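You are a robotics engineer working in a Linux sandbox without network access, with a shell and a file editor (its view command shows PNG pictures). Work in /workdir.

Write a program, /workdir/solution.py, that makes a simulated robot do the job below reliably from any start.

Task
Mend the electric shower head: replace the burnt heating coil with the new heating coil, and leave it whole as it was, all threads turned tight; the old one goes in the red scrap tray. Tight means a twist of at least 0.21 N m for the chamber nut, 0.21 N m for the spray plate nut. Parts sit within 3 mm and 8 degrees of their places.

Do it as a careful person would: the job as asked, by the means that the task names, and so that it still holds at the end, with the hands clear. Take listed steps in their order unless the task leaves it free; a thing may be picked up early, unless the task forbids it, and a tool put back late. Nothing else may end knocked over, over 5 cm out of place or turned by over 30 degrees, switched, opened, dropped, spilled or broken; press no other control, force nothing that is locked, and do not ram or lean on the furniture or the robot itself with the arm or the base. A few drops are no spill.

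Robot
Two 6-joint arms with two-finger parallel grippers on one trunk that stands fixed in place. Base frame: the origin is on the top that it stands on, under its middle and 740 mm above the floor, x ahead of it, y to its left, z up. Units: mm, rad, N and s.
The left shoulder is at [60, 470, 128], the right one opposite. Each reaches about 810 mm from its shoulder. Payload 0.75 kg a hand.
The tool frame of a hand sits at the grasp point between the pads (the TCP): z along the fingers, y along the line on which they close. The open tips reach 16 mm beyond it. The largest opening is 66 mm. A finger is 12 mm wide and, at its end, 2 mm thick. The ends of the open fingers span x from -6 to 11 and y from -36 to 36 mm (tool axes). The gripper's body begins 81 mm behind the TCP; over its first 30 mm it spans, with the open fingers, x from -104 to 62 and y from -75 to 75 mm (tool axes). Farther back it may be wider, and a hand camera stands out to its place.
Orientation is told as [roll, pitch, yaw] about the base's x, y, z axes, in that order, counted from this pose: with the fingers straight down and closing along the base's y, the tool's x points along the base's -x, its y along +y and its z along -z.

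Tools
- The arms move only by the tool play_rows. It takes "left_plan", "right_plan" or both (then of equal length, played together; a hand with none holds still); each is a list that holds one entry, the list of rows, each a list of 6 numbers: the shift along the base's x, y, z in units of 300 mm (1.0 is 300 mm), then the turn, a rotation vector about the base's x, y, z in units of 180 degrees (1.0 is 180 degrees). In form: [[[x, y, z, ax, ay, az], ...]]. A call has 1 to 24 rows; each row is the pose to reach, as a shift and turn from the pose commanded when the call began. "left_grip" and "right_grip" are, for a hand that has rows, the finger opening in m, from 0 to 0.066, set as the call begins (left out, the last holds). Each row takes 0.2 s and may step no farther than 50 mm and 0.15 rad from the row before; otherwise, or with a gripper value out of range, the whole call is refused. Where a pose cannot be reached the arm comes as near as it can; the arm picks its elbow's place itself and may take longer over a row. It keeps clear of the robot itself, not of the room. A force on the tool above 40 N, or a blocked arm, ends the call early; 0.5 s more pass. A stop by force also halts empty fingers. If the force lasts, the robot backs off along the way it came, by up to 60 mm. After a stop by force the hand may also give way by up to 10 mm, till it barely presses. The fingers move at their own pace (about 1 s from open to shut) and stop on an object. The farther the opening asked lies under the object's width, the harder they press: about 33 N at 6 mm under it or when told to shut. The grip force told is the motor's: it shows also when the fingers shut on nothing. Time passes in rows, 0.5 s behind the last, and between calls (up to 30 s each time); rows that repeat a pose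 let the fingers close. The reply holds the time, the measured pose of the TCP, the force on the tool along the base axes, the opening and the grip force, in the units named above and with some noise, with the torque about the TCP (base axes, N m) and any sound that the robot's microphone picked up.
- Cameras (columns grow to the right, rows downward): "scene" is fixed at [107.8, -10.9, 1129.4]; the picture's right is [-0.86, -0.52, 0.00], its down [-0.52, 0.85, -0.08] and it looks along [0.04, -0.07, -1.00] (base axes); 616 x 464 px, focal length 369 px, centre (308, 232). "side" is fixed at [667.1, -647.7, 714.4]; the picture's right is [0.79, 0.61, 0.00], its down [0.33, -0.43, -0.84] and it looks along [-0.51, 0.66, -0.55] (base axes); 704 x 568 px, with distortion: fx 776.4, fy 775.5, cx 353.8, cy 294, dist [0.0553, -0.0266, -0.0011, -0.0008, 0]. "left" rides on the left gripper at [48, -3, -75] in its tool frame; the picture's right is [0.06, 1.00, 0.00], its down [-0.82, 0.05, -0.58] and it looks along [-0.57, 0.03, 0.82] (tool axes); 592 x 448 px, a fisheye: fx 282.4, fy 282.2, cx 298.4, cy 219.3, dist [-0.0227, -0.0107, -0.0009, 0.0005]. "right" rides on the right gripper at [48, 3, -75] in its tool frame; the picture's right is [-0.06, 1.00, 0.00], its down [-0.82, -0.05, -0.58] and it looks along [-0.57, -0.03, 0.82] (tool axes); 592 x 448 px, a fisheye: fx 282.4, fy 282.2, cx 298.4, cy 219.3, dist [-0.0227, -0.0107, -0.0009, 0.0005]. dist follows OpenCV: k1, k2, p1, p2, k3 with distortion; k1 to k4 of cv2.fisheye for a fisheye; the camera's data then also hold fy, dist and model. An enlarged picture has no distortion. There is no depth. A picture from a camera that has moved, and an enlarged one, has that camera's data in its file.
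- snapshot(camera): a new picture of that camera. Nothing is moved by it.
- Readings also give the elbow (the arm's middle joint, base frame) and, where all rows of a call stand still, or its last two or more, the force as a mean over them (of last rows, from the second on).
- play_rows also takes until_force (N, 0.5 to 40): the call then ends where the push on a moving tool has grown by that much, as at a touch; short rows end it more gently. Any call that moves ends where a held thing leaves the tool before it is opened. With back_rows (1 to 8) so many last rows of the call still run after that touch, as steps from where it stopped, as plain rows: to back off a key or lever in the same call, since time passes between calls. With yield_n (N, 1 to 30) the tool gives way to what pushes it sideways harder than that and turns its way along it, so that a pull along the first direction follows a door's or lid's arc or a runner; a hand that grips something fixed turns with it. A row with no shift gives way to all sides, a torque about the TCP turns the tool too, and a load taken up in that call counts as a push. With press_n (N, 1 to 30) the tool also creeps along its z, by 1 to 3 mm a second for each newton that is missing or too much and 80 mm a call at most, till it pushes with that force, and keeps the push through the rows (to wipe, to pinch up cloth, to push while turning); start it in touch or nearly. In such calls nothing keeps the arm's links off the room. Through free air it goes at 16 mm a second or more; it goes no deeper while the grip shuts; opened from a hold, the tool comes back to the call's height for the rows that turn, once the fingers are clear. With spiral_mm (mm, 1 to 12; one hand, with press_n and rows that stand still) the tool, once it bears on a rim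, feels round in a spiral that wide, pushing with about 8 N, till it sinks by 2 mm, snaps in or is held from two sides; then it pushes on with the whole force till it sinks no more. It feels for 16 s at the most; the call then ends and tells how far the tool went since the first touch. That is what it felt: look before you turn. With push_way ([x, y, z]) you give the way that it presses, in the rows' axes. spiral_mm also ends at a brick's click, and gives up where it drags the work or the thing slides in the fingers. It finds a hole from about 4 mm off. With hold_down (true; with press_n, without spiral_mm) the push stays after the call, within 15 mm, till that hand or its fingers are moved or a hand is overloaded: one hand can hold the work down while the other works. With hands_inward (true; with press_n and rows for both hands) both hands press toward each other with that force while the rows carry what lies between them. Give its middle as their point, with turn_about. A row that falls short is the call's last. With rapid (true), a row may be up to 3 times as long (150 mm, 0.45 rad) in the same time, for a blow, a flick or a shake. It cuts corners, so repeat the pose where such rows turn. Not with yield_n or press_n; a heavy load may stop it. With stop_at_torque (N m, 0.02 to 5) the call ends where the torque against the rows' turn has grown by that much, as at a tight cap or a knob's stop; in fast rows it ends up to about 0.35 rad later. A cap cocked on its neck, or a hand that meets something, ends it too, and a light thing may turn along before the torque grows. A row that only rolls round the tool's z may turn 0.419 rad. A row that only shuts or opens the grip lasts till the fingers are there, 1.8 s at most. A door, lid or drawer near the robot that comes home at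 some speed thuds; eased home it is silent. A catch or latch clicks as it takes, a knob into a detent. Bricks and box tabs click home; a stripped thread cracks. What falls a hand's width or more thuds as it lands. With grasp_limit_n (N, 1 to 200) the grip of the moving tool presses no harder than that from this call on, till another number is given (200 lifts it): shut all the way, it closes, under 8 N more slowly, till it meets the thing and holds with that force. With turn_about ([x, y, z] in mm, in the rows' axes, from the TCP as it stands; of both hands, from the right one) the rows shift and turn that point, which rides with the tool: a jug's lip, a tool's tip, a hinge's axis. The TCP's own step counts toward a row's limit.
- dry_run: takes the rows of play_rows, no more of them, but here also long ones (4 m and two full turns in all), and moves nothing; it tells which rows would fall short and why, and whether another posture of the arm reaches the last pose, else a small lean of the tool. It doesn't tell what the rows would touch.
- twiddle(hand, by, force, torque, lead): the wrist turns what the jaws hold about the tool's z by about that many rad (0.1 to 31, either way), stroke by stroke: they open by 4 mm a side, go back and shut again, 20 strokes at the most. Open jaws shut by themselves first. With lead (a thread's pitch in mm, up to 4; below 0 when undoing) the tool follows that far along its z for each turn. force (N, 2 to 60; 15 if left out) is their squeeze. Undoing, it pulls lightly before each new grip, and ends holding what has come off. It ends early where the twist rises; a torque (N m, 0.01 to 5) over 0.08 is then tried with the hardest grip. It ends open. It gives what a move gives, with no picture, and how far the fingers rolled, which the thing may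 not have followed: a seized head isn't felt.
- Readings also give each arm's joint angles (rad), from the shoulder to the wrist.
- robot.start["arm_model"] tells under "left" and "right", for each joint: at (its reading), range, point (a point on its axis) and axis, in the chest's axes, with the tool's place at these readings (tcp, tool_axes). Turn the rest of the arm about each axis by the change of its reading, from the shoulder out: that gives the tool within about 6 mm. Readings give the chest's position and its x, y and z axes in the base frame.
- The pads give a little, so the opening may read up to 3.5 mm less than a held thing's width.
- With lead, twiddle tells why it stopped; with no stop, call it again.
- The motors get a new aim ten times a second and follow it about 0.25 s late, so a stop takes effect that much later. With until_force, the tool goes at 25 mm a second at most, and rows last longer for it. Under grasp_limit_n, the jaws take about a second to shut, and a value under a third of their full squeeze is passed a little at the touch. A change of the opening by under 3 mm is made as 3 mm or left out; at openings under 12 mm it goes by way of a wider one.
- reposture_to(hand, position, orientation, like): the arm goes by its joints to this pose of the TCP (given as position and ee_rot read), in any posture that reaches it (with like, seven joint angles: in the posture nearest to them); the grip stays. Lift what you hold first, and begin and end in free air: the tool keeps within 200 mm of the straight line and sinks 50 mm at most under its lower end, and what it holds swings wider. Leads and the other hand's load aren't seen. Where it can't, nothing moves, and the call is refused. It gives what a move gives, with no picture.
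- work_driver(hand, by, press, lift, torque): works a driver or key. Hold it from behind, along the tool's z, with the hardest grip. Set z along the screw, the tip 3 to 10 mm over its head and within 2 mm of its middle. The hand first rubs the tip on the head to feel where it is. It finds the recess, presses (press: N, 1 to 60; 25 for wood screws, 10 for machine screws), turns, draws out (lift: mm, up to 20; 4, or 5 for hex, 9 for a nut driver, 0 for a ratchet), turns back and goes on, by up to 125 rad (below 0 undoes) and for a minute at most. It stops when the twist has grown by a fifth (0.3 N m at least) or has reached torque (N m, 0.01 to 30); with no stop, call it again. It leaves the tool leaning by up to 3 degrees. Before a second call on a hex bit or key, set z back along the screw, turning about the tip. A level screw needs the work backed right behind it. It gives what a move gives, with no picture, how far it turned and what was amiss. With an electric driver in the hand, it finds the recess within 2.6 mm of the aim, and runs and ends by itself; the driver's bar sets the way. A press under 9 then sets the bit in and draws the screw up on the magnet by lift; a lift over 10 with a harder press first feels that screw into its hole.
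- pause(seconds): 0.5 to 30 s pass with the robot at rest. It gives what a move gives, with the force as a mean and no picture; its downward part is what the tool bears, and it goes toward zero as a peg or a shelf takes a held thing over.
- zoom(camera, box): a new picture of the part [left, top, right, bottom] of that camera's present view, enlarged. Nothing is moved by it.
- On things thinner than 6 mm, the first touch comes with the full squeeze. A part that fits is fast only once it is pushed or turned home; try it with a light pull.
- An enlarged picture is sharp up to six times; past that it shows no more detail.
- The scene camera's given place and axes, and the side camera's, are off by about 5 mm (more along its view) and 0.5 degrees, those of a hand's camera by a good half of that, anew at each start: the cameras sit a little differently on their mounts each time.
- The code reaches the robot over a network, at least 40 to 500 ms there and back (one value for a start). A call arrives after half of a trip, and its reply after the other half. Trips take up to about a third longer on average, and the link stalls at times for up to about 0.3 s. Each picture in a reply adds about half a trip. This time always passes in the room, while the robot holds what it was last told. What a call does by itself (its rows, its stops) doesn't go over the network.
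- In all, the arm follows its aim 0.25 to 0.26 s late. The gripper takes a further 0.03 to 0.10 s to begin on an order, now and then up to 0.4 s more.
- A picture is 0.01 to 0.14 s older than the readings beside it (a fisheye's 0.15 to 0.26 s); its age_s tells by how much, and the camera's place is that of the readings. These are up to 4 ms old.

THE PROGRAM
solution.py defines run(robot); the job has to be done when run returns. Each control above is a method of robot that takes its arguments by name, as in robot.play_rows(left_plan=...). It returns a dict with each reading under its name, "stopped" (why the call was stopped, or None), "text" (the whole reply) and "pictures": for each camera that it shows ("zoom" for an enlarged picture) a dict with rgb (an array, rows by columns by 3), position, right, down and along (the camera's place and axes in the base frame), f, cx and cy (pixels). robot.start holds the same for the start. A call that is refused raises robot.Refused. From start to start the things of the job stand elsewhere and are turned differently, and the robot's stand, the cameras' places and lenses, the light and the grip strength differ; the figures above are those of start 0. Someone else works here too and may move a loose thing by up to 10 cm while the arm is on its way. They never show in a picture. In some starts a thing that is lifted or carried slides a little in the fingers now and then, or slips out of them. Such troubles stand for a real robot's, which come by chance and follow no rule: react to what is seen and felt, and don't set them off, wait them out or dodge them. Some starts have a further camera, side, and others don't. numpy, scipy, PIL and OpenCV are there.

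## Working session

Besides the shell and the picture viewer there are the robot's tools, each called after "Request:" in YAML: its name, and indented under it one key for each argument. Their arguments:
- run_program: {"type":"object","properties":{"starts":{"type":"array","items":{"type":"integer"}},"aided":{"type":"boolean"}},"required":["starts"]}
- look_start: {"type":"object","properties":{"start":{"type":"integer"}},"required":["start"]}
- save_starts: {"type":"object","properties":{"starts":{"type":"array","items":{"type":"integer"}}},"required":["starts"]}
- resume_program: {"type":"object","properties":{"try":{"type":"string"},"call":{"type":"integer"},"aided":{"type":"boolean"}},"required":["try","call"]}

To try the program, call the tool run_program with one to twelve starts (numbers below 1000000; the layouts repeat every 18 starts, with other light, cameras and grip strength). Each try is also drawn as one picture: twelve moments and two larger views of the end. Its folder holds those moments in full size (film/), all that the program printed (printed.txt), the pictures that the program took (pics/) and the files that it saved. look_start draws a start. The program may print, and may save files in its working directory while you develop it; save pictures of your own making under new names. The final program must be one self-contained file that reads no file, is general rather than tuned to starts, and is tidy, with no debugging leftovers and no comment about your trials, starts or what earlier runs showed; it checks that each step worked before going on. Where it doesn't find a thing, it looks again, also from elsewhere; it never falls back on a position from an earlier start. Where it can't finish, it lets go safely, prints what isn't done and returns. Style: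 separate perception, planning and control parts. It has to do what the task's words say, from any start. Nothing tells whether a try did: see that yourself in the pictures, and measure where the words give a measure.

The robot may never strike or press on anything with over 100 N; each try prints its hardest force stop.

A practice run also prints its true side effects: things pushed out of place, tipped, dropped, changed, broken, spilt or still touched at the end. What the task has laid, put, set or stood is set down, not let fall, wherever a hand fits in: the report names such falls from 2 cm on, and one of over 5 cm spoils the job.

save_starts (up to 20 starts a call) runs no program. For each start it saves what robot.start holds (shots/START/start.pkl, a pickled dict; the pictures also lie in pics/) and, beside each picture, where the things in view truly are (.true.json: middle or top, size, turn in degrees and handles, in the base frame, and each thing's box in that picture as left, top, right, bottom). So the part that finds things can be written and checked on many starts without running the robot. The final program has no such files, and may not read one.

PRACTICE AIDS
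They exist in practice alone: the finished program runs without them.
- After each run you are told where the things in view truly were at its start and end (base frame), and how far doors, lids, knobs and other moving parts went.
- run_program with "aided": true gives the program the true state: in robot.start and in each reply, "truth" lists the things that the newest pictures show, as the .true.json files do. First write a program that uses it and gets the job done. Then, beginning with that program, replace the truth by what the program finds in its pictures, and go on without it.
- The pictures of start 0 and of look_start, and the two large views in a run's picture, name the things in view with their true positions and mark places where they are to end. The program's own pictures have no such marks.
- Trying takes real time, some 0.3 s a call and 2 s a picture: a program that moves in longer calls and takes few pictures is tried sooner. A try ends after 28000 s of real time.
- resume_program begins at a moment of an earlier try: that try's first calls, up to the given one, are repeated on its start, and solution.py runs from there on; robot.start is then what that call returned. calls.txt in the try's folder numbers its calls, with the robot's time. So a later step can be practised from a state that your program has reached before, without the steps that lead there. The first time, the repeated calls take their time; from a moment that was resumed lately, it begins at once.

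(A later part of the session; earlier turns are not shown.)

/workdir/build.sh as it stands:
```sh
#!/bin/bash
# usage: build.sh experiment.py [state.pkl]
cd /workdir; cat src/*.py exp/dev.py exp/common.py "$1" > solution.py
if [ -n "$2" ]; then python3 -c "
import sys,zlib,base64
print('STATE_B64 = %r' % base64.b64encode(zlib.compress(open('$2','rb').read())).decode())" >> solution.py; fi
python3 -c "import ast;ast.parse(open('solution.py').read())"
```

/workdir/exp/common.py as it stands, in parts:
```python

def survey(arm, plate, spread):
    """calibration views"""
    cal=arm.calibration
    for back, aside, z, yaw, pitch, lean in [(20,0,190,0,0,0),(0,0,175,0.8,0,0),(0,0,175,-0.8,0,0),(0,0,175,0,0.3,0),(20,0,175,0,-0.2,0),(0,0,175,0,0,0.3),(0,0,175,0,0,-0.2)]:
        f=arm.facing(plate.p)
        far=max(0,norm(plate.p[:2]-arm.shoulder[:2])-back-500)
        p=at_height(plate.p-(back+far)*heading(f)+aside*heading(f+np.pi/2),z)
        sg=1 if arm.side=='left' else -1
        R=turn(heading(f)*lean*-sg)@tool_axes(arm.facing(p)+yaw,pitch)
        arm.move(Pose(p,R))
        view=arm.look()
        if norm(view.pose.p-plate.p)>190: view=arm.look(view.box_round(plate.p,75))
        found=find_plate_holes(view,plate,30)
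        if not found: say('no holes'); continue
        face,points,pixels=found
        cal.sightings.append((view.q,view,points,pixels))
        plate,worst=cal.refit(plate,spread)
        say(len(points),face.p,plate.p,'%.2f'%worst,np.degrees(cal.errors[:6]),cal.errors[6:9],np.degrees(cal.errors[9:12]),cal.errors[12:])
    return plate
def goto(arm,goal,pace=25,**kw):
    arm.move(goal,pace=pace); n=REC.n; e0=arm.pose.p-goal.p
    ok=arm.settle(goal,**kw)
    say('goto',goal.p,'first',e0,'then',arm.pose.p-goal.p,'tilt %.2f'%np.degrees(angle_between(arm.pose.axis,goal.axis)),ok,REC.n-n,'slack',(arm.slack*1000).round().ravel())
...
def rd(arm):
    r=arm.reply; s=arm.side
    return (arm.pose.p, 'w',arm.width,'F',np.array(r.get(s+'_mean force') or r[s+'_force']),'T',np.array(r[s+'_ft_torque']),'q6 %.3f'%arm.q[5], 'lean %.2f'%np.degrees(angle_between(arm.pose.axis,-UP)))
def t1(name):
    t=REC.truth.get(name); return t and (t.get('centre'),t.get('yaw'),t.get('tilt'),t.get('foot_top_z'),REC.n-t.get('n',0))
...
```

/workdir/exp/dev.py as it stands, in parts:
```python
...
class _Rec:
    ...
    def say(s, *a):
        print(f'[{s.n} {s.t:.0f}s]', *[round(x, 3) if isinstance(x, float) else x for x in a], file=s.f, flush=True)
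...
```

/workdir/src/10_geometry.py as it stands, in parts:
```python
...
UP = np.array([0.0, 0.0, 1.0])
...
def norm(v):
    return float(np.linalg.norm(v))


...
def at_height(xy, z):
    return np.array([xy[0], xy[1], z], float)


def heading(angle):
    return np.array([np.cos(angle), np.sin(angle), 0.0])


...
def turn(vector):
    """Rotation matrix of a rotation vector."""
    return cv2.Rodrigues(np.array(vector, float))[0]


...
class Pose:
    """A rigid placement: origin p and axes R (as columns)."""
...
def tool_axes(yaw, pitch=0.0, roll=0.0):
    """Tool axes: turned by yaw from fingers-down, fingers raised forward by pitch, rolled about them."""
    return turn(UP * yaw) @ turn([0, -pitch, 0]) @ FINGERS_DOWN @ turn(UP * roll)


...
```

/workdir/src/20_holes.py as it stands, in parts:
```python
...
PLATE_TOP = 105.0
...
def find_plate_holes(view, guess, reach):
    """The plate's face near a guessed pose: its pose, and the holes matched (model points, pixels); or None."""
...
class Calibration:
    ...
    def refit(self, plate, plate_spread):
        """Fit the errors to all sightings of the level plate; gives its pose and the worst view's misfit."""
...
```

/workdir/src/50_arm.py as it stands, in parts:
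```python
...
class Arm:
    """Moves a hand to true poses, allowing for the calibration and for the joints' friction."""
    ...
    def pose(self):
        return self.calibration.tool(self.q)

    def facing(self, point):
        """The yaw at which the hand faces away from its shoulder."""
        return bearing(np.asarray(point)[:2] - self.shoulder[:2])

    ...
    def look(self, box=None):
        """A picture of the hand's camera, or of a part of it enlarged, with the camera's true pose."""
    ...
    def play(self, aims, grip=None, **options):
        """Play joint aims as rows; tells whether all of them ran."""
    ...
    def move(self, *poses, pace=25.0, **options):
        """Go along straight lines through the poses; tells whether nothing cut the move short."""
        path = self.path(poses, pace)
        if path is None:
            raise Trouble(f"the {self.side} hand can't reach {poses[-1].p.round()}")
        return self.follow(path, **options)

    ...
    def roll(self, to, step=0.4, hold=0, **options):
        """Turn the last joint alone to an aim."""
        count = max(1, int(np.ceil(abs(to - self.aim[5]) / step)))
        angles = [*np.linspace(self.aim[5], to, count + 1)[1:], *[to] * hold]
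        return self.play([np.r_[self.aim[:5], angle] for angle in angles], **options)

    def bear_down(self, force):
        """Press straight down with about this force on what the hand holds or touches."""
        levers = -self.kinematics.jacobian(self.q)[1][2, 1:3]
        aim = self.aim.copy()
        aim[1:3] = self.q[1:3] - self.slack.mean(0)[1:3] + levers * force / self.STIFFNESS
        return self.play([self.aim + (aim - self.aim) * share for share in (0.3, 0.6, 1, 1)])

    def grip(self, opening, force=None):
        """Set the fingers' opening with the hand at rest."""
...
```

```bash
cd /workdir && cut -c1-250 runs/014_start2/trace.txt
```

```text
[253 324s] goto [123.4  11.  160. ] first [-0.64 -0.28 -2.84] then [-0.27  0.82 -2.23] tilt 0.18 False 1 slack [-3.  4. -0. -3. -4. -1.  3. 29. 17.  2.  6.  2.]
[259 333s] goto [123.4  11.   91. ] first [ 0.77 -0.05 -0.05] then [-0.83  0.85 -1.85] tilt 0.13 False 5 slack [-3.  4. -2. -3. -2. -1.  3. 30. 14.  0.  8.  3.]
[259 333s] == stash atbrass
[261 335s] grip [123.19  11.67  88.72] w 30.8 F [  1.64 -11.43  -0.11] T [ 0.28 -0.02 -0.01] q6 -2.772 lean 0.23
[263 336s] [122.05  11.69  88.76] w 30.8 F [ 0.9  0.3 20.3] T [-0.09 -0.1  -0.04] q6 -2.775 lean 0.07 lag 1 ([123.0, 11.0, 78.0], -3.0, 0) ([124.0, 34.0, 64.0], -3.0, 0)
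[265 338s] [121.97  11.71  88.76] w 30.8 F [ 0.54  2.51 18.32] T [-0.25  0.11 -0.11] q6 -2.773 lean 0.05 lag 20 ([123.0, 12.0, 78.0], -3.0, 0) ([124.0, 34.0, 64.0], -3.0, 0)
[267 339s] [121.97  11.97  88.91] w 30.8 F [ 0.68  0.17 20.65] T [-0.07 -0.03 -0.27] q6 -2.771 lean 0.11 lag 37 ([123.0, 12.0, 78.0], -3.0, 0) ([124.0, 34.0, 64.0], -3.0, 0)
[269 340s] [121.75  11.75  88.41] w 30.9 F [ 0.5   2.57 19.09] T [-0.24  0.12 -0.28] q6 -2.744 lean 0.16 lag 31 ([123.0, 12.0, 78.0], -2.0, 0) ([124.0, 35.0, 64.0], -3.0, 0)
[271 342s] [121.61  11.9   87.6 ] w 30.9 F [ 1.34 -2.16 20.35] T [ 0.29 -0.02 -0.23] q6 -2.723 lean 0.16 lag 30 ([123.0, 12.0, 78.0], -2.0, 0) ([124.0, 35.0, 64.0], -2.0, 0)
[273 343s] [121.64  11.75  87.57] w 30.9 F [ 0.66  1.25 17.28] T [-0.24 -0.01 -0.31] q6 -2.713 lean 0.24 lag 40 ([123.0, 12.0, 78.0], -2.0, 0) ([124.0, 35.0, 64.0], -2.0, 0)
[275 345s] [121.61  11.91  86.63] w 30.9 F [ 1.24 -5.51 18.7 ] T [ 0.15  0.21 -0.19] q6 -2.646 lean 0.31 lag 23 ([123.0, 12.0, 78.0], -2.0, 0) ([124.0, 35.0, 64.0], -2.0, 0)
[277 346s] [121.62  12.11  86.52] w 30.9 F [ 1.13 -6.06 20.34] T [ 0.17  0.06 -0.25] q6 -2.599 lean 0.31 lag 26 ([123.0, 12.0, 78.0], 1.0, 0) ([124.0, 35.0, 64.0], -2.0, 0)
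[279 347s] [121.28  12.27  86.6 ] w 30.9 F [ 0.6  -0.35 19.03] T [-0.12 -0.03 -0.21] q6 -2.546 lean 0.32 lag 23 ([123.0, 12.0, 78.0], 4.0, 0) ([124.0, 35.0, 64.0], -2.0, 0)
[281 349s] [121.43  12.07  86.56] w 30.9 F [ 1.24 -4.67 20.02] T [-0.06  0.3  -0.14] q6 -2.488 lean 0.33 lag 15 ([123.0, 12.0, 78.0], 7.0, 0) ([124.0, 35.0, 64.0], -2.0, 0)
[283 350s] [121.28  11.85  86.56] w 30.9 F [ 1.64 -5.64 21.45] T [ 0.02  0.32 -0.1 ] q6 -2.188 lean 0.29 lag 15 ([123.0, 12.0, 78.0], 24.0, 0) ([124.0, 35.0, 64.0], -2.0, 0)
[285 352s] [121.18  11.67  86.62] w 30.9 F [ 1.03 -4.96 19.64] T [-0.26  0.15 -0.07] q6 -1.887 lean 0.26 lag 14 ([123.0, 12.0, 78.0], 41.0, 0) ([124.0, 35.0, 64.0], -2.0, 0)
[287 353s] [121.18  11.24  86.51] w 30.9 F [ 0.91 -0.69 18.16] T [-0.43  0.09 -0.04] q6 -1.581 lean 0.24 lag 8 ([123.0, 12.0, 78.0], 59.0, 0) ([124.0, 35.0, 64.0], -2.0, 0)
[289 355s] [122.11  10.57  86.49] w 30.9 F [ 1.21 -7.01 20.78] T [0.09 0.11 0.  ] q6 -0.581 lean 0.23 lag 7 ([123.0, 12.0, 78.0], 116.0, 0) ([124.0, 35.0, 64.0], -2.0, 0)
[291 356s] [122.82  11.1   86.42] w 30.9 F [ 0.91  0.08 17.12] T [-0.19  0.15 -0.01] q6 0.418 lean 0.18 lag 8 ([123.0, 12.0, 78.0], 173.0, 0) ([124.0, 35.0, 64.0], -2.0, 0)
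[293 358s] [123.03  11.11  86.34] w 30.9 F [ 1.1 -5.3  0.6] T [ 0.11 -0.16 -0.06] q6 0.423 lean 0.17 lag 4 ([123.0, 12.0, 78.0], 174.0, 0) ([124.0, 35.0, 64.0], -2.0, 0)
[295 360s] [122.93  11.09  86.31] w 30.9 F [ 2.1 -9.3 21.4] T [ 0.23  0.03 -0.01] q6 0.422 lean 0.22 lag 5 ([123.0, 12.0, 78.0], 174.0, 0) ([124.0, 35.0, 64.0], -2.0, 0)
[297 361s] [122.11  11.51  86.19] w 30.9 F [-0.13 -4.48 21.11] T [-0.27 -0.63  0.27] q6 -0.543 lean 0.24 lag -30 ([123.0, 12.0, 78.0], 119.0, 0) ([124.0, 35.0, 64.0], -2.0, 0)
[299 363s] [122.55  12.04  86.71] w 30.9 F [-0.02  2.98 18.72] T [-0.36 -0.27  0.27] q6 -1.550 lean 0.26 lag -23 ([123.0, 12.0, 78.0], 65.0, 0) ([124.0, 35.0, 64.0], -2.0, 0)
[301 364s] [125.09  11.54  86.49] w 29.5 F [ 0.88 -1.94 19.04] T [-0.18 -0.16  0.32] q6 -1.836 lean 0.21 lag -38 ([122.0, 13.0, 78.0], 61.0, 0) ([124.0, 36.0, 64.0], -3.0, 0)
[303 366s] [128.52  12.69  86.61] w 29.5 F [ 1.64  0.   18.97] T [-0.02 -0.2   0.45] q6 -2.128 lean 0.23 lag -45 ([125.0, 15.0, 78.0], 47.0, 0) ([131.0, 37.0, 64.0], -13.0, 0)
[305 367s] [130.53  13.09  86.58] w 29.5 F [ 2.01 -1.42 19.8 ] T [-0.13 -0.16  0.5 ] q6 -2.424 lean 0.21 lag -50 ([128.0, 16.0, 78.0], 31.0, 0) ([137.0, 37.0, 64.0], -24.0, 0)
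[307 369s] [130.57  13.07  86.42] w 29.5 F [ 1.12  1.47 18.19] T [-0.43 -0.22  0.47] q6 -2.475 lean 0.20 lag -48 ([128.0, 16.0, 78.0], 28.0, 0) ([137.0, 37.0, 64.0], -24.0, 0)
[309 370s] [130.19  12.87  86.37] w 29.5 F [ 1.19  2.06 18.02] T [-0.47 -0.2   0.5 ] q6 -2.525 lean 0.21 lag -49 ([128.0, 17.0, 78.0], 25.0, 0) ([137.0, 38.0, 64.0], -24.0, 0)
[311 371s] [130.08  13.03  86.25] w 29.5 F [ 1.29  2.08 18.4 ] T [-0.47 -0.3   0.5 ] q6 -2.576 lean 0.24 lag -47 ([128.0, 17.0, 78.0], 22.0, 0) ([137.0, 38.0, 64.0], -24.0, 0)
[313 373s] [129.77  12.97  86.49] w 29.5 F [ 1.76 -2.89 20.06] T [-0.27 -0.31  0.49] q6 -2.620 lean 0.24 lag -53 ([128.0, 17.0, 78.0], 20.0, 0) ([138.0, 38.0, 64.0], -25.0, 0)
[315 374s] [129.91  13.05  86.18] w 29.5 F [ 2.94 -9.38 23.55] T [ 0.27 -0.16  0.39] q6 -2.652 lean 0.08 lag -41 ([128.0, 17.0, 78.0], 18.0, 0) ([138.0, 38.0, 64.0], -25.0, 0)
[317 376s] [129.56  12.85  86.28] w 29.5 F [ 2.46 -1.83 19.73] T [-0.24 -0.13  0.38] q6 -2.667 lean 0.07 lag -46 ([128.0, 17.0, 78.0], 17.0, 0) ([138.0, 38.0, 64.0], -25.0, 0)
[319 377s] [129.54  12.72  86.61] w 29.5 F [ 1.28  1.87 18.47] T [-0.44 -0.28  0.39] q6 -2.691 lean 0.07 lag -43 ([128.0, 17.0, 78.0], 16.0, 0) ([138.0, 38.0, 64.0], -25.0, 0)
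[321 378s] [129.55  12.92  86.05] w 29.5 F [ 1.72 -1.38 17.93] T [-0.44 -0.29  0.41] q6 -2.707 lean 0.10 lag -46 ([128.0, 17.0, 78.0], 15.0, 0) ([138.0, 38.0, 64.0], -25.0, 0)
[323 380s] [129.43  12.96  86.41] w 29.5 F [ 0.68  3.01 17.01] T [-0.54 -0.36  0.43] q6 -2.727 lean 0.15 lag -46 ([128.0, 17.0, 78.0], 14.0, 0) ([138.0, 38.0, 64.0], -25.0, 0)
[325 381s] [129.07  12.89  86.26] w 29.5 F [ 1.55 -2.05 18.3 ] T [-0.29 -0.3   0.27] q6 -2.765 lean 0.16 lag -28 ([128.0, 17.0, 78.0], 11.0, 0) ([138.0, 38.0, 64.0], -25.0, 0)
[327 382s] [129.2   12.86  86.35] w 29.5 F [ 2.14 -5.83 23.62] T [ 0.3  -0.09  0.28] q6 -2.784 lean 0.13 lag -29 ([128.0, 17.0, 78.0], 10.0, 0) ([138.0, 38.0, 64.0], -26.0, 0)
[329 384s] [128.91  12.86  86.48] w 29.5 F [ 1.58  0.74 17.64] T [-0.46 -0.16  0.29] q6 -2.803 lean 0.14 lag -30 ([128.0, 17.0, 78.0], 9.0, 0) ([138.0, 38.0, 64.0], -26.0, 0)
[331 385s] [128.58  12.87  86.51] w 29.5 F [ 2.18 -6.52 22.43] T [ 0.16 -0.1   0.28] q6 -2.823 lean 0.15 lag -30 ([128.0, 17.0, 78.0], 8.0, 0) ([138.0, 38.0, 64.0], -26.0, 0)
[333 386s] [128.87  12.92  86.11] w 29.5 F [ 2.27 -6.4  22.22] T [ 0.18 -0.14  0.29] q6 -2.844 lean 0.13 lag -29 ([128.0, 17.0, 78.0], 7.0, 0) ([138.0, 38.0, 64.0], -26.0, 0)
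[335 388s] [128.65  13.08  86.34] w 29.5 F [ 2.45 -6.28 20.58] T [ 0.07 -0.19  0.26] q6 -2.865 lean 0.13 lag -29 ([128.0, 17.0, 78.0], 6.0, 0) ([138.0, 38.0, 64.0], -26.0, 0)
[337 389s] [128.51  12.67  86.35] w 29.5 F [ 2.19 -6.42 22.23] T [ 0.24 -0.17  0.31] q6 -2.884 lean 0.11 lag -29 ([128.0, 17.0, 78.0], 5.0, 0) ([138.0, 38.0, 64.0], -26.0, 0)
[339 391s] [128.32  12.93  86.45] w 29.5 F [ 2.14 -6.09 22.2 ] T [ 0.21 -0.18  0.34] q6 -2.903 lean 0.10 lag -31 ([128.0, 17.0, 78.0], 4.0, 0) ([138.0, 38.0, 64.0], -26.0, 0)
[341 392s] [128.46  12.75  86.33] w 29.5 F [ 1.38  1.26 16.19] T [-0.51 -0.34  0.31] q6 -2.920 lean 0.16 lag -33 ([128.0, 17.0, 78.0], 3.0, 0) ([138.0, 38.0, 64.0], -26.0, 0)
[343 393s] [127.98  12.65  86.33] w 29.5 F [ 3.4 -2.2 20. ] T [-0.2  0.4  0. ] q6 -2.920 lean 0.20 lag -0 ([128.0, 17.0, 78.0], 2.0, 0) ([138.0, 38.0, 64.0], -26.0, 0)
[345 394s] [128.38  12.88  86.43] w 29.5 F [ 3.44 -3.38 21.41] T [-0.18  0.23 -0.13] q6 -2.917 lean 0.21 lag 16 ([127.0, 17.0, 78.0], 3.0, 0) ([138.0, 38.0, 64.0], -26.0, 0)
[347 396s] [128.15  12.99  86.52] w 29.5 F [ 3.25 -3.94 22.8 ] T [-0.04  0.28 -0.22] q6 -2.907 lean 0.20 lag 27 ([127.0, 17.0, 78.0], 3.0, 0) ([138.0, 38.0, 64.0], -26.0, 0)
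[349 397s] [128.02  12.95  86.3 ] w 29.7 F [ 3.52 -3.99 23.29] T [-0.1   0.26 -0.3 ] q6 -2.890 lean 0.21 lag 29 ([127.0, 17.0, 78.0], 4.0, 0) ([137.0, 38.0, 64.0], -26.0, 0)
[351 398s] [128.26  13.03  86.47] w 29.7 F [ 2.68  1.73 19.59] T [-0.51  0.25 -0.27] q6 -2.871 lean 0.19 lag 31 ([127.0, 17.0, 78.0], 5.0, 0) ([137.0, 38.0, 64.0], -26.0, 0)
[353 400s] [128.04  13.17  86.28] w 29.7 F [ 3.59 -2.35 21.56] T [-0.31  0.3  -0.29] q6 -2.853 lean 0.22 lag 32 ([127.0, 17.0, 78.0], 6.0, 0) ([137.0, 38.0, 64.0], -26.0, 0)
[355 401s] [128.16  13.07  86.47] w 29.7 F [ 3.36 -2.74 21.67] T [-0.36  0.3  -0.3 ] q6 -2.834 lean 0.24 lag 34 ([127.0, 18.0, 78.0], 7.0, 0) ([137.0, 38.0, 64.0], -26.0, 0)
[357 403s] [128.05  13.32  86.28] w 29.7 F [ 3.36 -1.62 21.63] T [-0.47  0.29 -0.3 ] q6 -2.815 lean 0.26 lag 34 ([127.0, 18.0, 78.0], 9.0, 0) ([137.0, 38.0, 64.0], -25.0, 0)
[359 404s] [128.02  13.27  86.37] w 29.7 F [ 3.32 -1.23 21.64] T [-0.51  0.3  -0.28] q6 -2.795 lean 0.27 lag 34 ([127.0, 18.0, 78.0], 10.0, 0) ([137.0, 39.0, 64.0], -25.0, 0)
[361 405s] [128.11  13.2   86.27] w 29.7 F [ 3.55 -1.34 21.69] T [-0.54  0.29 -0.3 ] q6 -2.775 lean 0.29 lag 35 ([127.0, 18.0, 78.0], 11.0, 0) ([137.0, 39.0, 64.0], -25.0, 0)
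[363 407s] [128.    13.44  86.27] w 29.7 F [ 2.78  2.91 21.41] T [-0.56  0.27 -0.28] q6 -2.756 lean 0.32 lag 36 ([127.0, 18.0, 78.0], 12.0, 0) ([136.0, 39.0, 64.0], -25.0, 0)
```

```bash
cd /workdir && python3 - <<'E'
s=open('/workdir/exp/common.py').read()
a=s.index('def survey'); b=s.index('def goto')
s=s[:a]+'''def park(arm):
    p=arm.pose.p; f=arm.facing(p)
    arm.move(Pose(at_height(arm.shoulder+280*heading(f),330),tool_axes(f/2)),pace=35)
    arm.move(Pose(at_height(arm.shoulder+250*heading(0),330),tool_axes(0)),pace=35)
def survey(arm, plate, spread):
    """calibration views"""
    cal=arm.calibration
    sg=1 if arm.side=='left' else -1
    for back, z, yaw, pitch, lean in [(20,190,0,0,0),(0,170,2.2,0,0),(0,170,-2.2,0,0),(0,175,0,0.3,0),(20,175,0,-0.2,0),(0,175,0,0,0.3),(0,175,0,0,-0.2)]:
        f=arm.facing(plate.p)
        far=max(0,norm(plate.p[:2]-arm.shoulder[:2])-back-500)
        p=at_height(plate.p-(back+far)*heading(f),z)
        R=turn(heading(f)*lean*-sg)@tool_axes(arm.facing(p),pitch)
        if abs(arm.aim[5])>1: arm.roll(0)
        if not yaw or abs(arm.pose.p[2]-z)>8: 
            if not cal.sightings: arm.move(Pose(at_height(p,260),R),pace=35)
            arm.move(Pose(p,R))
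        if yaw: arm.roll(yaw)
        arm.play([arm.aim])
        view=arm.look()
        found=find_plate_holes(view,plate,30)
        if not found: say('no holes'); continue
        face,points,pixels=found
        cal.sightings.append((view.q,view,points,pixels))
        plate,worst=cal.refit(plate,spread)
        say(len(points),face.p,plate.p,'%.2f'%worst,np.degrees(cal.errors[:6]),cal.errors[6:9],np.degrees(cal.errors[9:12]),cal.errors[12:])
    return plate
'''+s[b:]
open('/workdir/exp/common.py','w').write(s)
E
cat > exp/e8.py <<'E'


def experiment(robot):
    L=Arm(robot,'left'); Rr=Arm(robot,'right'); park(Rr); park(L)
    L.look(); robot.snapshot(camera='scene')
    T=robot.truth['spray plate']
    plate=Pose(at_height(T['centre'],PLATE_TOP),turn(UP*np.radians(T['yaw'])))
    plate=survey(L,plate,0.3)
    f=L.facing(plate.p); R=tool_axes(f)
    goto(L,Pose(at_height(plate.p,160),R),tries=0)
    v=L.look(); face=find_plate_holes(v,plate,10)[0]; say('face',face.p,face.axis)
    goto(L,Pose(at_height(face.p,136),R),pace=8)
    L.grip(0,200); say('grip',*rd(L),L.reply['left_gripper_force']); z0=L.pose.p[2]
    def steps(tag,d,n):
        out=[]; q0=L.q[5]
        for k in range(n):
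            L.roll(L.aim[5]+d); out.append('%.0f/%.0f'%((L.aim-L.q)[5]*1000,(L.q[5]-q0)*1000))
            if z0-L.pose.p[2]>2: break
        L.look(); say(tag,' '.join(out),'F %.1f'%L.reply['left_force'][2],'sink %.1f'%(z0-L.pose.p[2]),L.width,t1('spray plate nut')[:2],t1('shower head body')[:2])
    L.bear_down(8); steps('undo',0.015,8); steps('undo',0.1,4)
    L.bear_down(4); steps('tight',-0.1,3); steps('tight',-0.03,14)
    L.roll(L.q[5]); L.bear_down(8); steps('tight',-0.03,8)
    L.roll(L.q[5]); L.bear_down(12); steps('tight',-0.03,8)
    L.roll(L.q[5]); steps('undo',0.015,8); steps('undo',0.1,4)
E
./build.sh exp/e8.py
```

```text
(no output)
```

Request:
run_program:
  starts: [0,1,3,4,5,6,7,8,9,10]
  aided: true

```text
start 0: the program ran to its end; ended at 100 s after 110 calls; force stops 0; side effects: shower knob is still touched; picture: runs/015_start0/film.png
truly, at the start (base frame, mm): shower head body middle [205.0, 53.0, 64.0], turned 88.0 degrees; spreader bowl middle [228.0, 52.0, 74.0], turned 88.0 degrees; spray plate middle [228.0, 52.0, 103.0], turned 88.0 degrees; new heating coil middle [232.0, 243.0, 29.0], turned 145.0 degrees; spray plate nut middle [228.0, 52.0, 123.0], turned 88.0 degrees; scrap tray top [21.0, 266.0, 4.0], turned 100.0 degrees; spare coil board middle [210.0, 250.0, 5.0], turned 123.0 degrees; red scrap tray middle [21.0, 266.0, 13.0], turned 100.0 degrees
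truly, at the end (base frame, mm): shower head body middle [204.0, 54.0, 64.0], turned 85.0 degrees; spreader bowl middle [227.0, 52.0, 73.0], turned 85.0 degrees; spray plate middle [227.0, 52.0, 103.0], turned 85.0 degrees; new heating coil middle [232.0, 243.0, 29.0], turned 145.0 degrees; spray plate nut middle [227.0, 52.0, 123.0], turned 61.0 degrees; scrap tray top [21.0, 266.0, 4.0], turned 100.0 degrees; spare coil board middle [210.0, 250.0, 5.0], turned 123.0 degrees; red scrap tray middle [21.0, 266.0, 13.0], turned 100.0 degrees; shower head leaflet middle [-201.0, 55.0, 133.0], turned 83.0 degrees

start 1: the program ran to its end; ended at 98 s after 108 calls; force stops 0; side effects: shower knob is still touched; picture: runs/015_start1/film.png
truly, at the start (base frame, mm): shower head body middle [124.0, 131.0, 64.0], turned -97.0 degrees; spreader bowl middle [101.0, 134.0, 74.0], turned -97.0 degrees; spray plate middle [101.0, 134.0, 103.0], turned -97.0 degrees; new heating coil middle [88.0, -242.0, 29.0], turned 135.0 degrees; spray plate nut middle [101.0, 134.0, 123.0], turned -97.0 degrees; scrap tray top [215.0, -243.0, 4.0], turned -104.0 degrees; shower head leaflet middle [439.0, 50.0, 133.0], turned -103.0 degrees; red scrap tray middle [215.0, -243.0, 13.0], turned -104.0 degrees; spare coil board middle [57.0, -195.0, 5.0], turned -59.0 degrees
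truly, at the end (base frame, mm): shower head body middle [123.0, 131.0, 64.0], turned -98.0 degrees; spreader bowl middle [101.0, 134.0, 74.0], turned -98.0 degrees; spray plate middle [101.0, 134.0, 103.0], turned -98.0 degrees; new heating coil middle [88.0, -242.0, 29.0], turned 135.0 degrees; spray plate nut middle [101.0, 134.0, 123.0], turned -94.0 degrees; scrap tray top [215.0, -243.0, 4.0], turned -104.0 degrees; shower head leaflet middle [439.0, 50.0, 133.0], turned -103.0 degrees; spare coil board middle [57.0, -195.0, 5.0], turned -59.0 degrees; red scrap tray middle [215.0, -243.0, 13.0], turned -104.0 degrees

start 3: the program ran to its end; ended at 109 s after 114 calls; force stops 0; side effects: shower knob is still touched; picture: runs/015_start3/film.png
truly, at the start (base frame, mm): shower head body middle [66.0, 145.0, 64.0], turned -103.0 degrees; spreader bowl middle [44.0, 150.0, 74.0], turned -103.0 degrees; spray plate middle [44.0, 150.0, 103.0], turned -103.0 degrees; new heating coil middle [74.0, -270.0, 29.0], turned -75.0 degrees; spray plate nut middle [44.0, 150.0, 123.0], turned -103.0 degrees; scrap tray top [235.0, -245.0, 4.0], turned -95.0 degrees; red scrap tray middle [235.0, -245.0, 13.0], turned -95.0 degrees; shower head leaflet middle [452.0, 7.0, 133.0], turned -79.0 degrees
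truly, at the end (base frame, mm): shower head body middle [67.0, 145.0, 64.0], turned -103.0 degrees; spreader bowl middle [45.0, 150.0, 74.0], turned -103.0 degrees; spray plate middle [45.0, 150.0, 103.0], turned -103.0 degrees; new heating coil middle [74.0, -270.0, 29.0], turned -75.0 degrees; spray plate nut middle [45.0, 150.0, 123.0], turned -100.0 degrees; scrap tray top [235.0, -245.0, 4.0], turned -95.0 degrees; spare coil board middle [63.0, -224.0, 5.0], turned -112.0 degrees; red scrap tray middle [235.0, -245.0, 13.0], turned -95.0 degrees; shower head leaflet middle [452.0, 7.0, 133.0], turned -79.0 degrees

start 4: the program ran to its end; ended at 102 s after 100 calls; force stops 0; side effects: shower knob is still touched; picture: runs/015_start4/film.png
truly, at the start (base frame, mm): shower head body middle [165.0, 115.0, 64.0], turned -56.0 degrees; spreader bowl middle [146.0, 102.0, 74.0], turned -56.0 degrees; spray plate middle [146.0, 102.0, 103.0], turned -56.0 degrees; new heating coil middle [59.0, -136.0, 29.0], turned -122.0 degrees; spray plate nut middle [146.0, 102.0, 123.0], turned -56.0 degrees; scrap tray top [222.0, -216.0, 4.0], turned -87.0 degrees; shower head leaflet middle [412.0, -14.0, 133.0], turned -87.0 degrees; red scrap tray middle [222.0, -216.0, 13.0], turned -87.0 degrees; spare coil board middle [83.0, -172.0, 5.0], turned -107.0 degrees
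truly, at the end (base frame, mm): shower head body middle [166.0, 115.0, 64.0], turned -60.0 degrees; spreader bowl middle [146.0, 104.0, 74.0], turned -60.0 degrees; spray plate middle [146.0, 104.0, 103.0], turned -60.0 degrees; new heating coil middle [59.0, -136.0, 29.0], turned -122.0 degrees; spray plate nut middle [146.0, 104.0, 123.0], turned -70.0 degrees; scrap tray top [222.0, -216.0, 4.0], turned -87.0 degrees; shower head leaflet middle [412.0, -14.0, 133.0], turned -87.0 degrees; spare coil board middle [83.0, -172.0, 5.0], turned -107.0 degrees; red scrap tray middle [222.0, -216.0, 13.0], turned -87.0 degrees

start 5: the program ran to its end; ended at 107 s after 114 calls; force stops 0; side effects: shower knob is still touched; picture: runs/015_start5/film.png
truly, at the start (base frame, mm): shower head body middle [160.0, -22.0, 64.0], turned -91.0 degrees; spreader bowl middle [137.0, -22.0, 74.0], turned -91.0 degrees; spray plate middle [137.0, -22.0, 103.0], turned -91.0 degrees; new heating coil middle [11.0, -281.0, 29.0], turned 168.0 degrees; spray plate nut middle [137.0, -22.0, 123.0], turned -91.0 degrees; scrap tray top [202.0, -253.0, 4.0], turned -85.0 degrees; red scrap tray middle [202.0, -253.0, 13.0], turned -85.0 degrees
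truly, at the end (base frame, mm): shower head body middle [159.0, -22.0, 64.0], turned -92.0 degrees; spreader bowl middle [136.0, -21.0, 74.0], turned -92.0 degrees; spray plate middle [136.0, -21.0, 103.0], turned -92.0 degrees; new heating coil middle [11.0, -281.0, 29.0], turned 168.0 degrees; spray plate nut middle [136.0, -21.0, 123.0], turned -87.0 degrees; scrap tray top [202.0, -253.0, 4.0], turned -85.0 degrees; spare coil board middle [51.0, -231.0, 5.0], turned -98.0 degrees; red scrap tray middle [202.0, -253.0, 13.0], turned -85.0 degrees; shower head leaflet middle [445.0, 52.0, 133.0], turned -70.0 degrees

start 6: the program ran to its end; ended at 113 s after 114 calls; force stops 0; side effects: shower knob is still touched; picture: runs/015_start6/film.png
truly, at the start (base frame, mm): shower head body middle [178.0, -30.0, 64.0], turned -126.0 degrees; spreader bowl middle [159.0, -17.0, 74.0], turned -126.0 degrees; spray plate middle [159.0, -17.0, 103.0], turned -126.0 degrees; new heating coil middle [12.0, -241.0, 25.0], turned -90.0 degrees; spray plate nut middle [159.0, -17.0, 123.0], turned -126.0 degrees; scrap tray top [257.0, -274.0, 4.0], turned -104.0 degrees; red scrap tray middle [257.0, -274.0, 13.0], turned -104.0 degrees; spare coil board middle [77.0, -283.0, 5.0], turned -90.0 degrees
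truly, at the end (base frame, mm): shower head body middle [176.0, -30.0, 64.0], turned -128.0 degrees; spreader bowl middle [158.0, -16.0, 74.0], turned -128.0 degrees; spray plate middle [158.0, -16.0, 103.0], turned -128.0 degrees; new heating coil middle [12.0, -241.0, 25.0], turned -90.0 degrees; spray plate nut middle [158.0, -16.0, 123.0], turned -120.0 degrees; scrap tray top [257.0, -274.0, 4.0], turned -104.0 degrees; shower head leaflet middle [452.0, 75.0, 133.0], turned -91.0 degrees; red scrap tray middle [257.0, -274.0, 13.0], turned -104.0 degrees; spare coil board middle [77.0, -283.0, 5.0], turned -90.0 degrees

start 7: the program ran to its end; ended at 102 s after 114 calls; force stops 0; side effects: shower knob is still touched; picture: runs/015_start7/film.png
truly, at the start (base frame, mm): shower head body middle [203.0, 68.0, 64.0], turned 110.0 degrees; spreader bowl middle [225.0, 76.0, 74.0], turned 110.0 degrees; spray plate middle [225.0, 76.0, 103.0], turned 110.0 degrees; new heating coil middle [232.0, 254.0, 29.0], turned -76.0 degrees; spray plate nut middle [225.0, 76.0, 123.0], turned 110.0 degrees; scrap tray top [35.0, 303.0, 4.0], turned 90.0 degrees; spare coil board middle [187.0, 279.0, 5.0], turned 79.0 degrees; red scrap tray middle [35.0, 303.0, 13.0], turned 90.0 degrees
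truly, at the end (base frame, mm): shower head body middle [201.0, 71.0, 64.0], turned 107.0 degrees; spreader bowl middle [223.0, 78.0, 74.0], turned 107.0 degrees; spray plate middle [223.0, 78.0, 103.0], turned 107.0 degrees; new heating coil middle [232.0, 254.0, 29.0], turned -76.0 degrees; spray plate nut middle [223.0, 78.0, 123.0], turned 109.0 degrees; scrap tray top [35.0, 303.0, 4.0], turned 90.0 degrees; spare coil board middle [187.0, 279.0, 5.0], turned 79.0 degrees; red scrap tray middle [35.0, 303.0, 13.0], turned 90.0 degrees; shower head leaflet middle [-183.0, -86.0, 133.0], turned 92.0 degrees

start 8: the program ran to its end; ended at 135 s after 112 calls; force stops 0; side effects: shower knob is still touched; picture: runs/015_start8/film.png
truly, at the start (base frame, mm): shower head body middle [177.0, 107.0, 64.0], turned -63.0 degrees; spreader bowl middle [157.0, 96.0, 74.0], turned -63.0 degrees; spray plate middle [157.0, 96.0, 103.0], turned -63.0 degrees; new heating coil middle [17.0, -149.0, 25.0], turned 35.0 degrees; spray plate nut middle [157.0, 96.0, 123.0], turned -63.0 degrees; scrap tray top [251.0, -237.0, 4.0], turned -81.0 degrees; shower head leaflet middle [460.0, 94.0, 133.0], turned -75.0 degrees; red scrap tray middle [251.0, -237.0, 13.0], turned -81.0 degrees; spare coil board middle [59.0, -224.0, 5.0], turned -111.0 degrees
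truly, at the end (base frame, mm): shower head body middle [176.0, 107.0, 64.0], turned -65.0 degrees; spreader bowl middle [156.0, 98.0, 73.0], turned -65.0 degrees; spray plate middle [156.0, 98.0, 103.0], turned -65.0 degrees; new heating coil middle [17.0, -149.0, 25.0], turned 35.0 degrees; spray plate nut middle [156.0, 98.0, 123.0], turned -92.0 degrees; scrap tray top [251.0, -237.0, 4.0], turned -81.0 degrees; shower head leaflet middle [460.0, 94.0, 133.0], turned -75.0 degrees; spare coil board middle [59.0, -224.0, 5.0], turned -111.0 degrees; red scrap tray middle [251.0, -237.0, 13.0], turned -81.0 degrees

start 9: the program ran to its end; ended at 140 s after 107 calls; force stops 0; side effects: shower knob is still touched; picture: runs/015_start9/film.png
truly, at the start (base frame, mm): shower head body middle [189.0, 14.0, 64.0], turned -58.0 degrees; spreader bowl middle [170.0, 2.0, 74.0], turned -58.0 degrees; spray plate middle [170.0, 2.0, 103.0], turned -58.0 degrees; new heating coil middle [82.0, -212.0, 29.0], turned -77.0 degrees; spray plate nut middle [170.0, 2.0, 123.0], turned -58.0 degrees; scrap tray top [226.0, -216.0, 4.0], turned -118.0 degrees; red scrap tray middle [226.0, -216.0, 13.0], turned -118.0 degrees; shower head leaflet middle [452.0, 87.0, 133.0], turned -79.0 degrees
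truly, at the end (base frame, mm): shower head body middle [189.0, 15.0, 64.0], turned -62.0 degrees; spreader bowl middle [168.0, 4.0, 73.0], turned -62.0 degrees; spray plate middle [168.0, 4.0, 103.0], turned -62.0 degrees; new heating coil middle [82.0, -212.0, 29.0], turned -77.0 degrees; spray plate nut middle [168.0, 4.0, 123.0], turned -72.0 degrees; scrap tray top [226.0, -216.0, 4.0], turned -118.0 degrees; red scrap tray middle [226.0, -216.0, 13.0], turned -118.0 degrees; spare coil board middle [43.0, -208.0, 5.0], turned -72.0 degrees; shower head leaflet middle [452.0, 87.0, 133.0], turned -79.0 degrees

start 10: the program ran to its end; ended at 103 s after 105 calls; force stops 0; side effects: shower knob is still touched; picture: runs/015_start10/film.png
truly, at the start (base frame, mm): shower head body middle [176.0, 40.0, 64.0], turned -64.0 degrees; spreader bowl middle [155.0, 30.0, 74.0], turned -64.0 degrees; spray plate middle [155.0, 30.0, 103.0], turned -64.0 degrees; new heating coil middle [41.0, -314.0, 29.0], turned 28.0 degrees; spray plate nut middle [155.0, 30.0, 123.0], turned -64.0 degrees; scrap tray top [215.0, -277.0, 4.0], turned -86.0 degrees; red scrap tray middle [215.0, -277.0, 13.0], turned -86.0 degrees; spare coil board middle [41.0, -261.0, 5.0], turned -101.0 degrees
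truly, at the end (base frame, mm): shower head body middle [176.0, 41.0, 64.0], turned -66.0 degrees; spreader bowl middle [155.0, 32.0, 73.0], turned -66.0 degrees; spray plate middle [155.0, 32.0, 103.0], turned -66.0 degrees; new heating coil middle [41.0, -314.0, 29.0], turned 28.0 degrees; spray plate nut middle [155.0, 32.0, 123.0], turned -90.0 degrees; scrap tray top [215.0, -277.0, 4.0], turned -86.0 degrees; shower head leaflet middle [414.0, 60.0, 133.0], turned -93.0 degrees; red scrap tray middle [215.0, -277.0, 13.0], turned -86.0 degrees; spare coil board middle [41.0, -261.0, 5.0], turned -101.0 degrees
```

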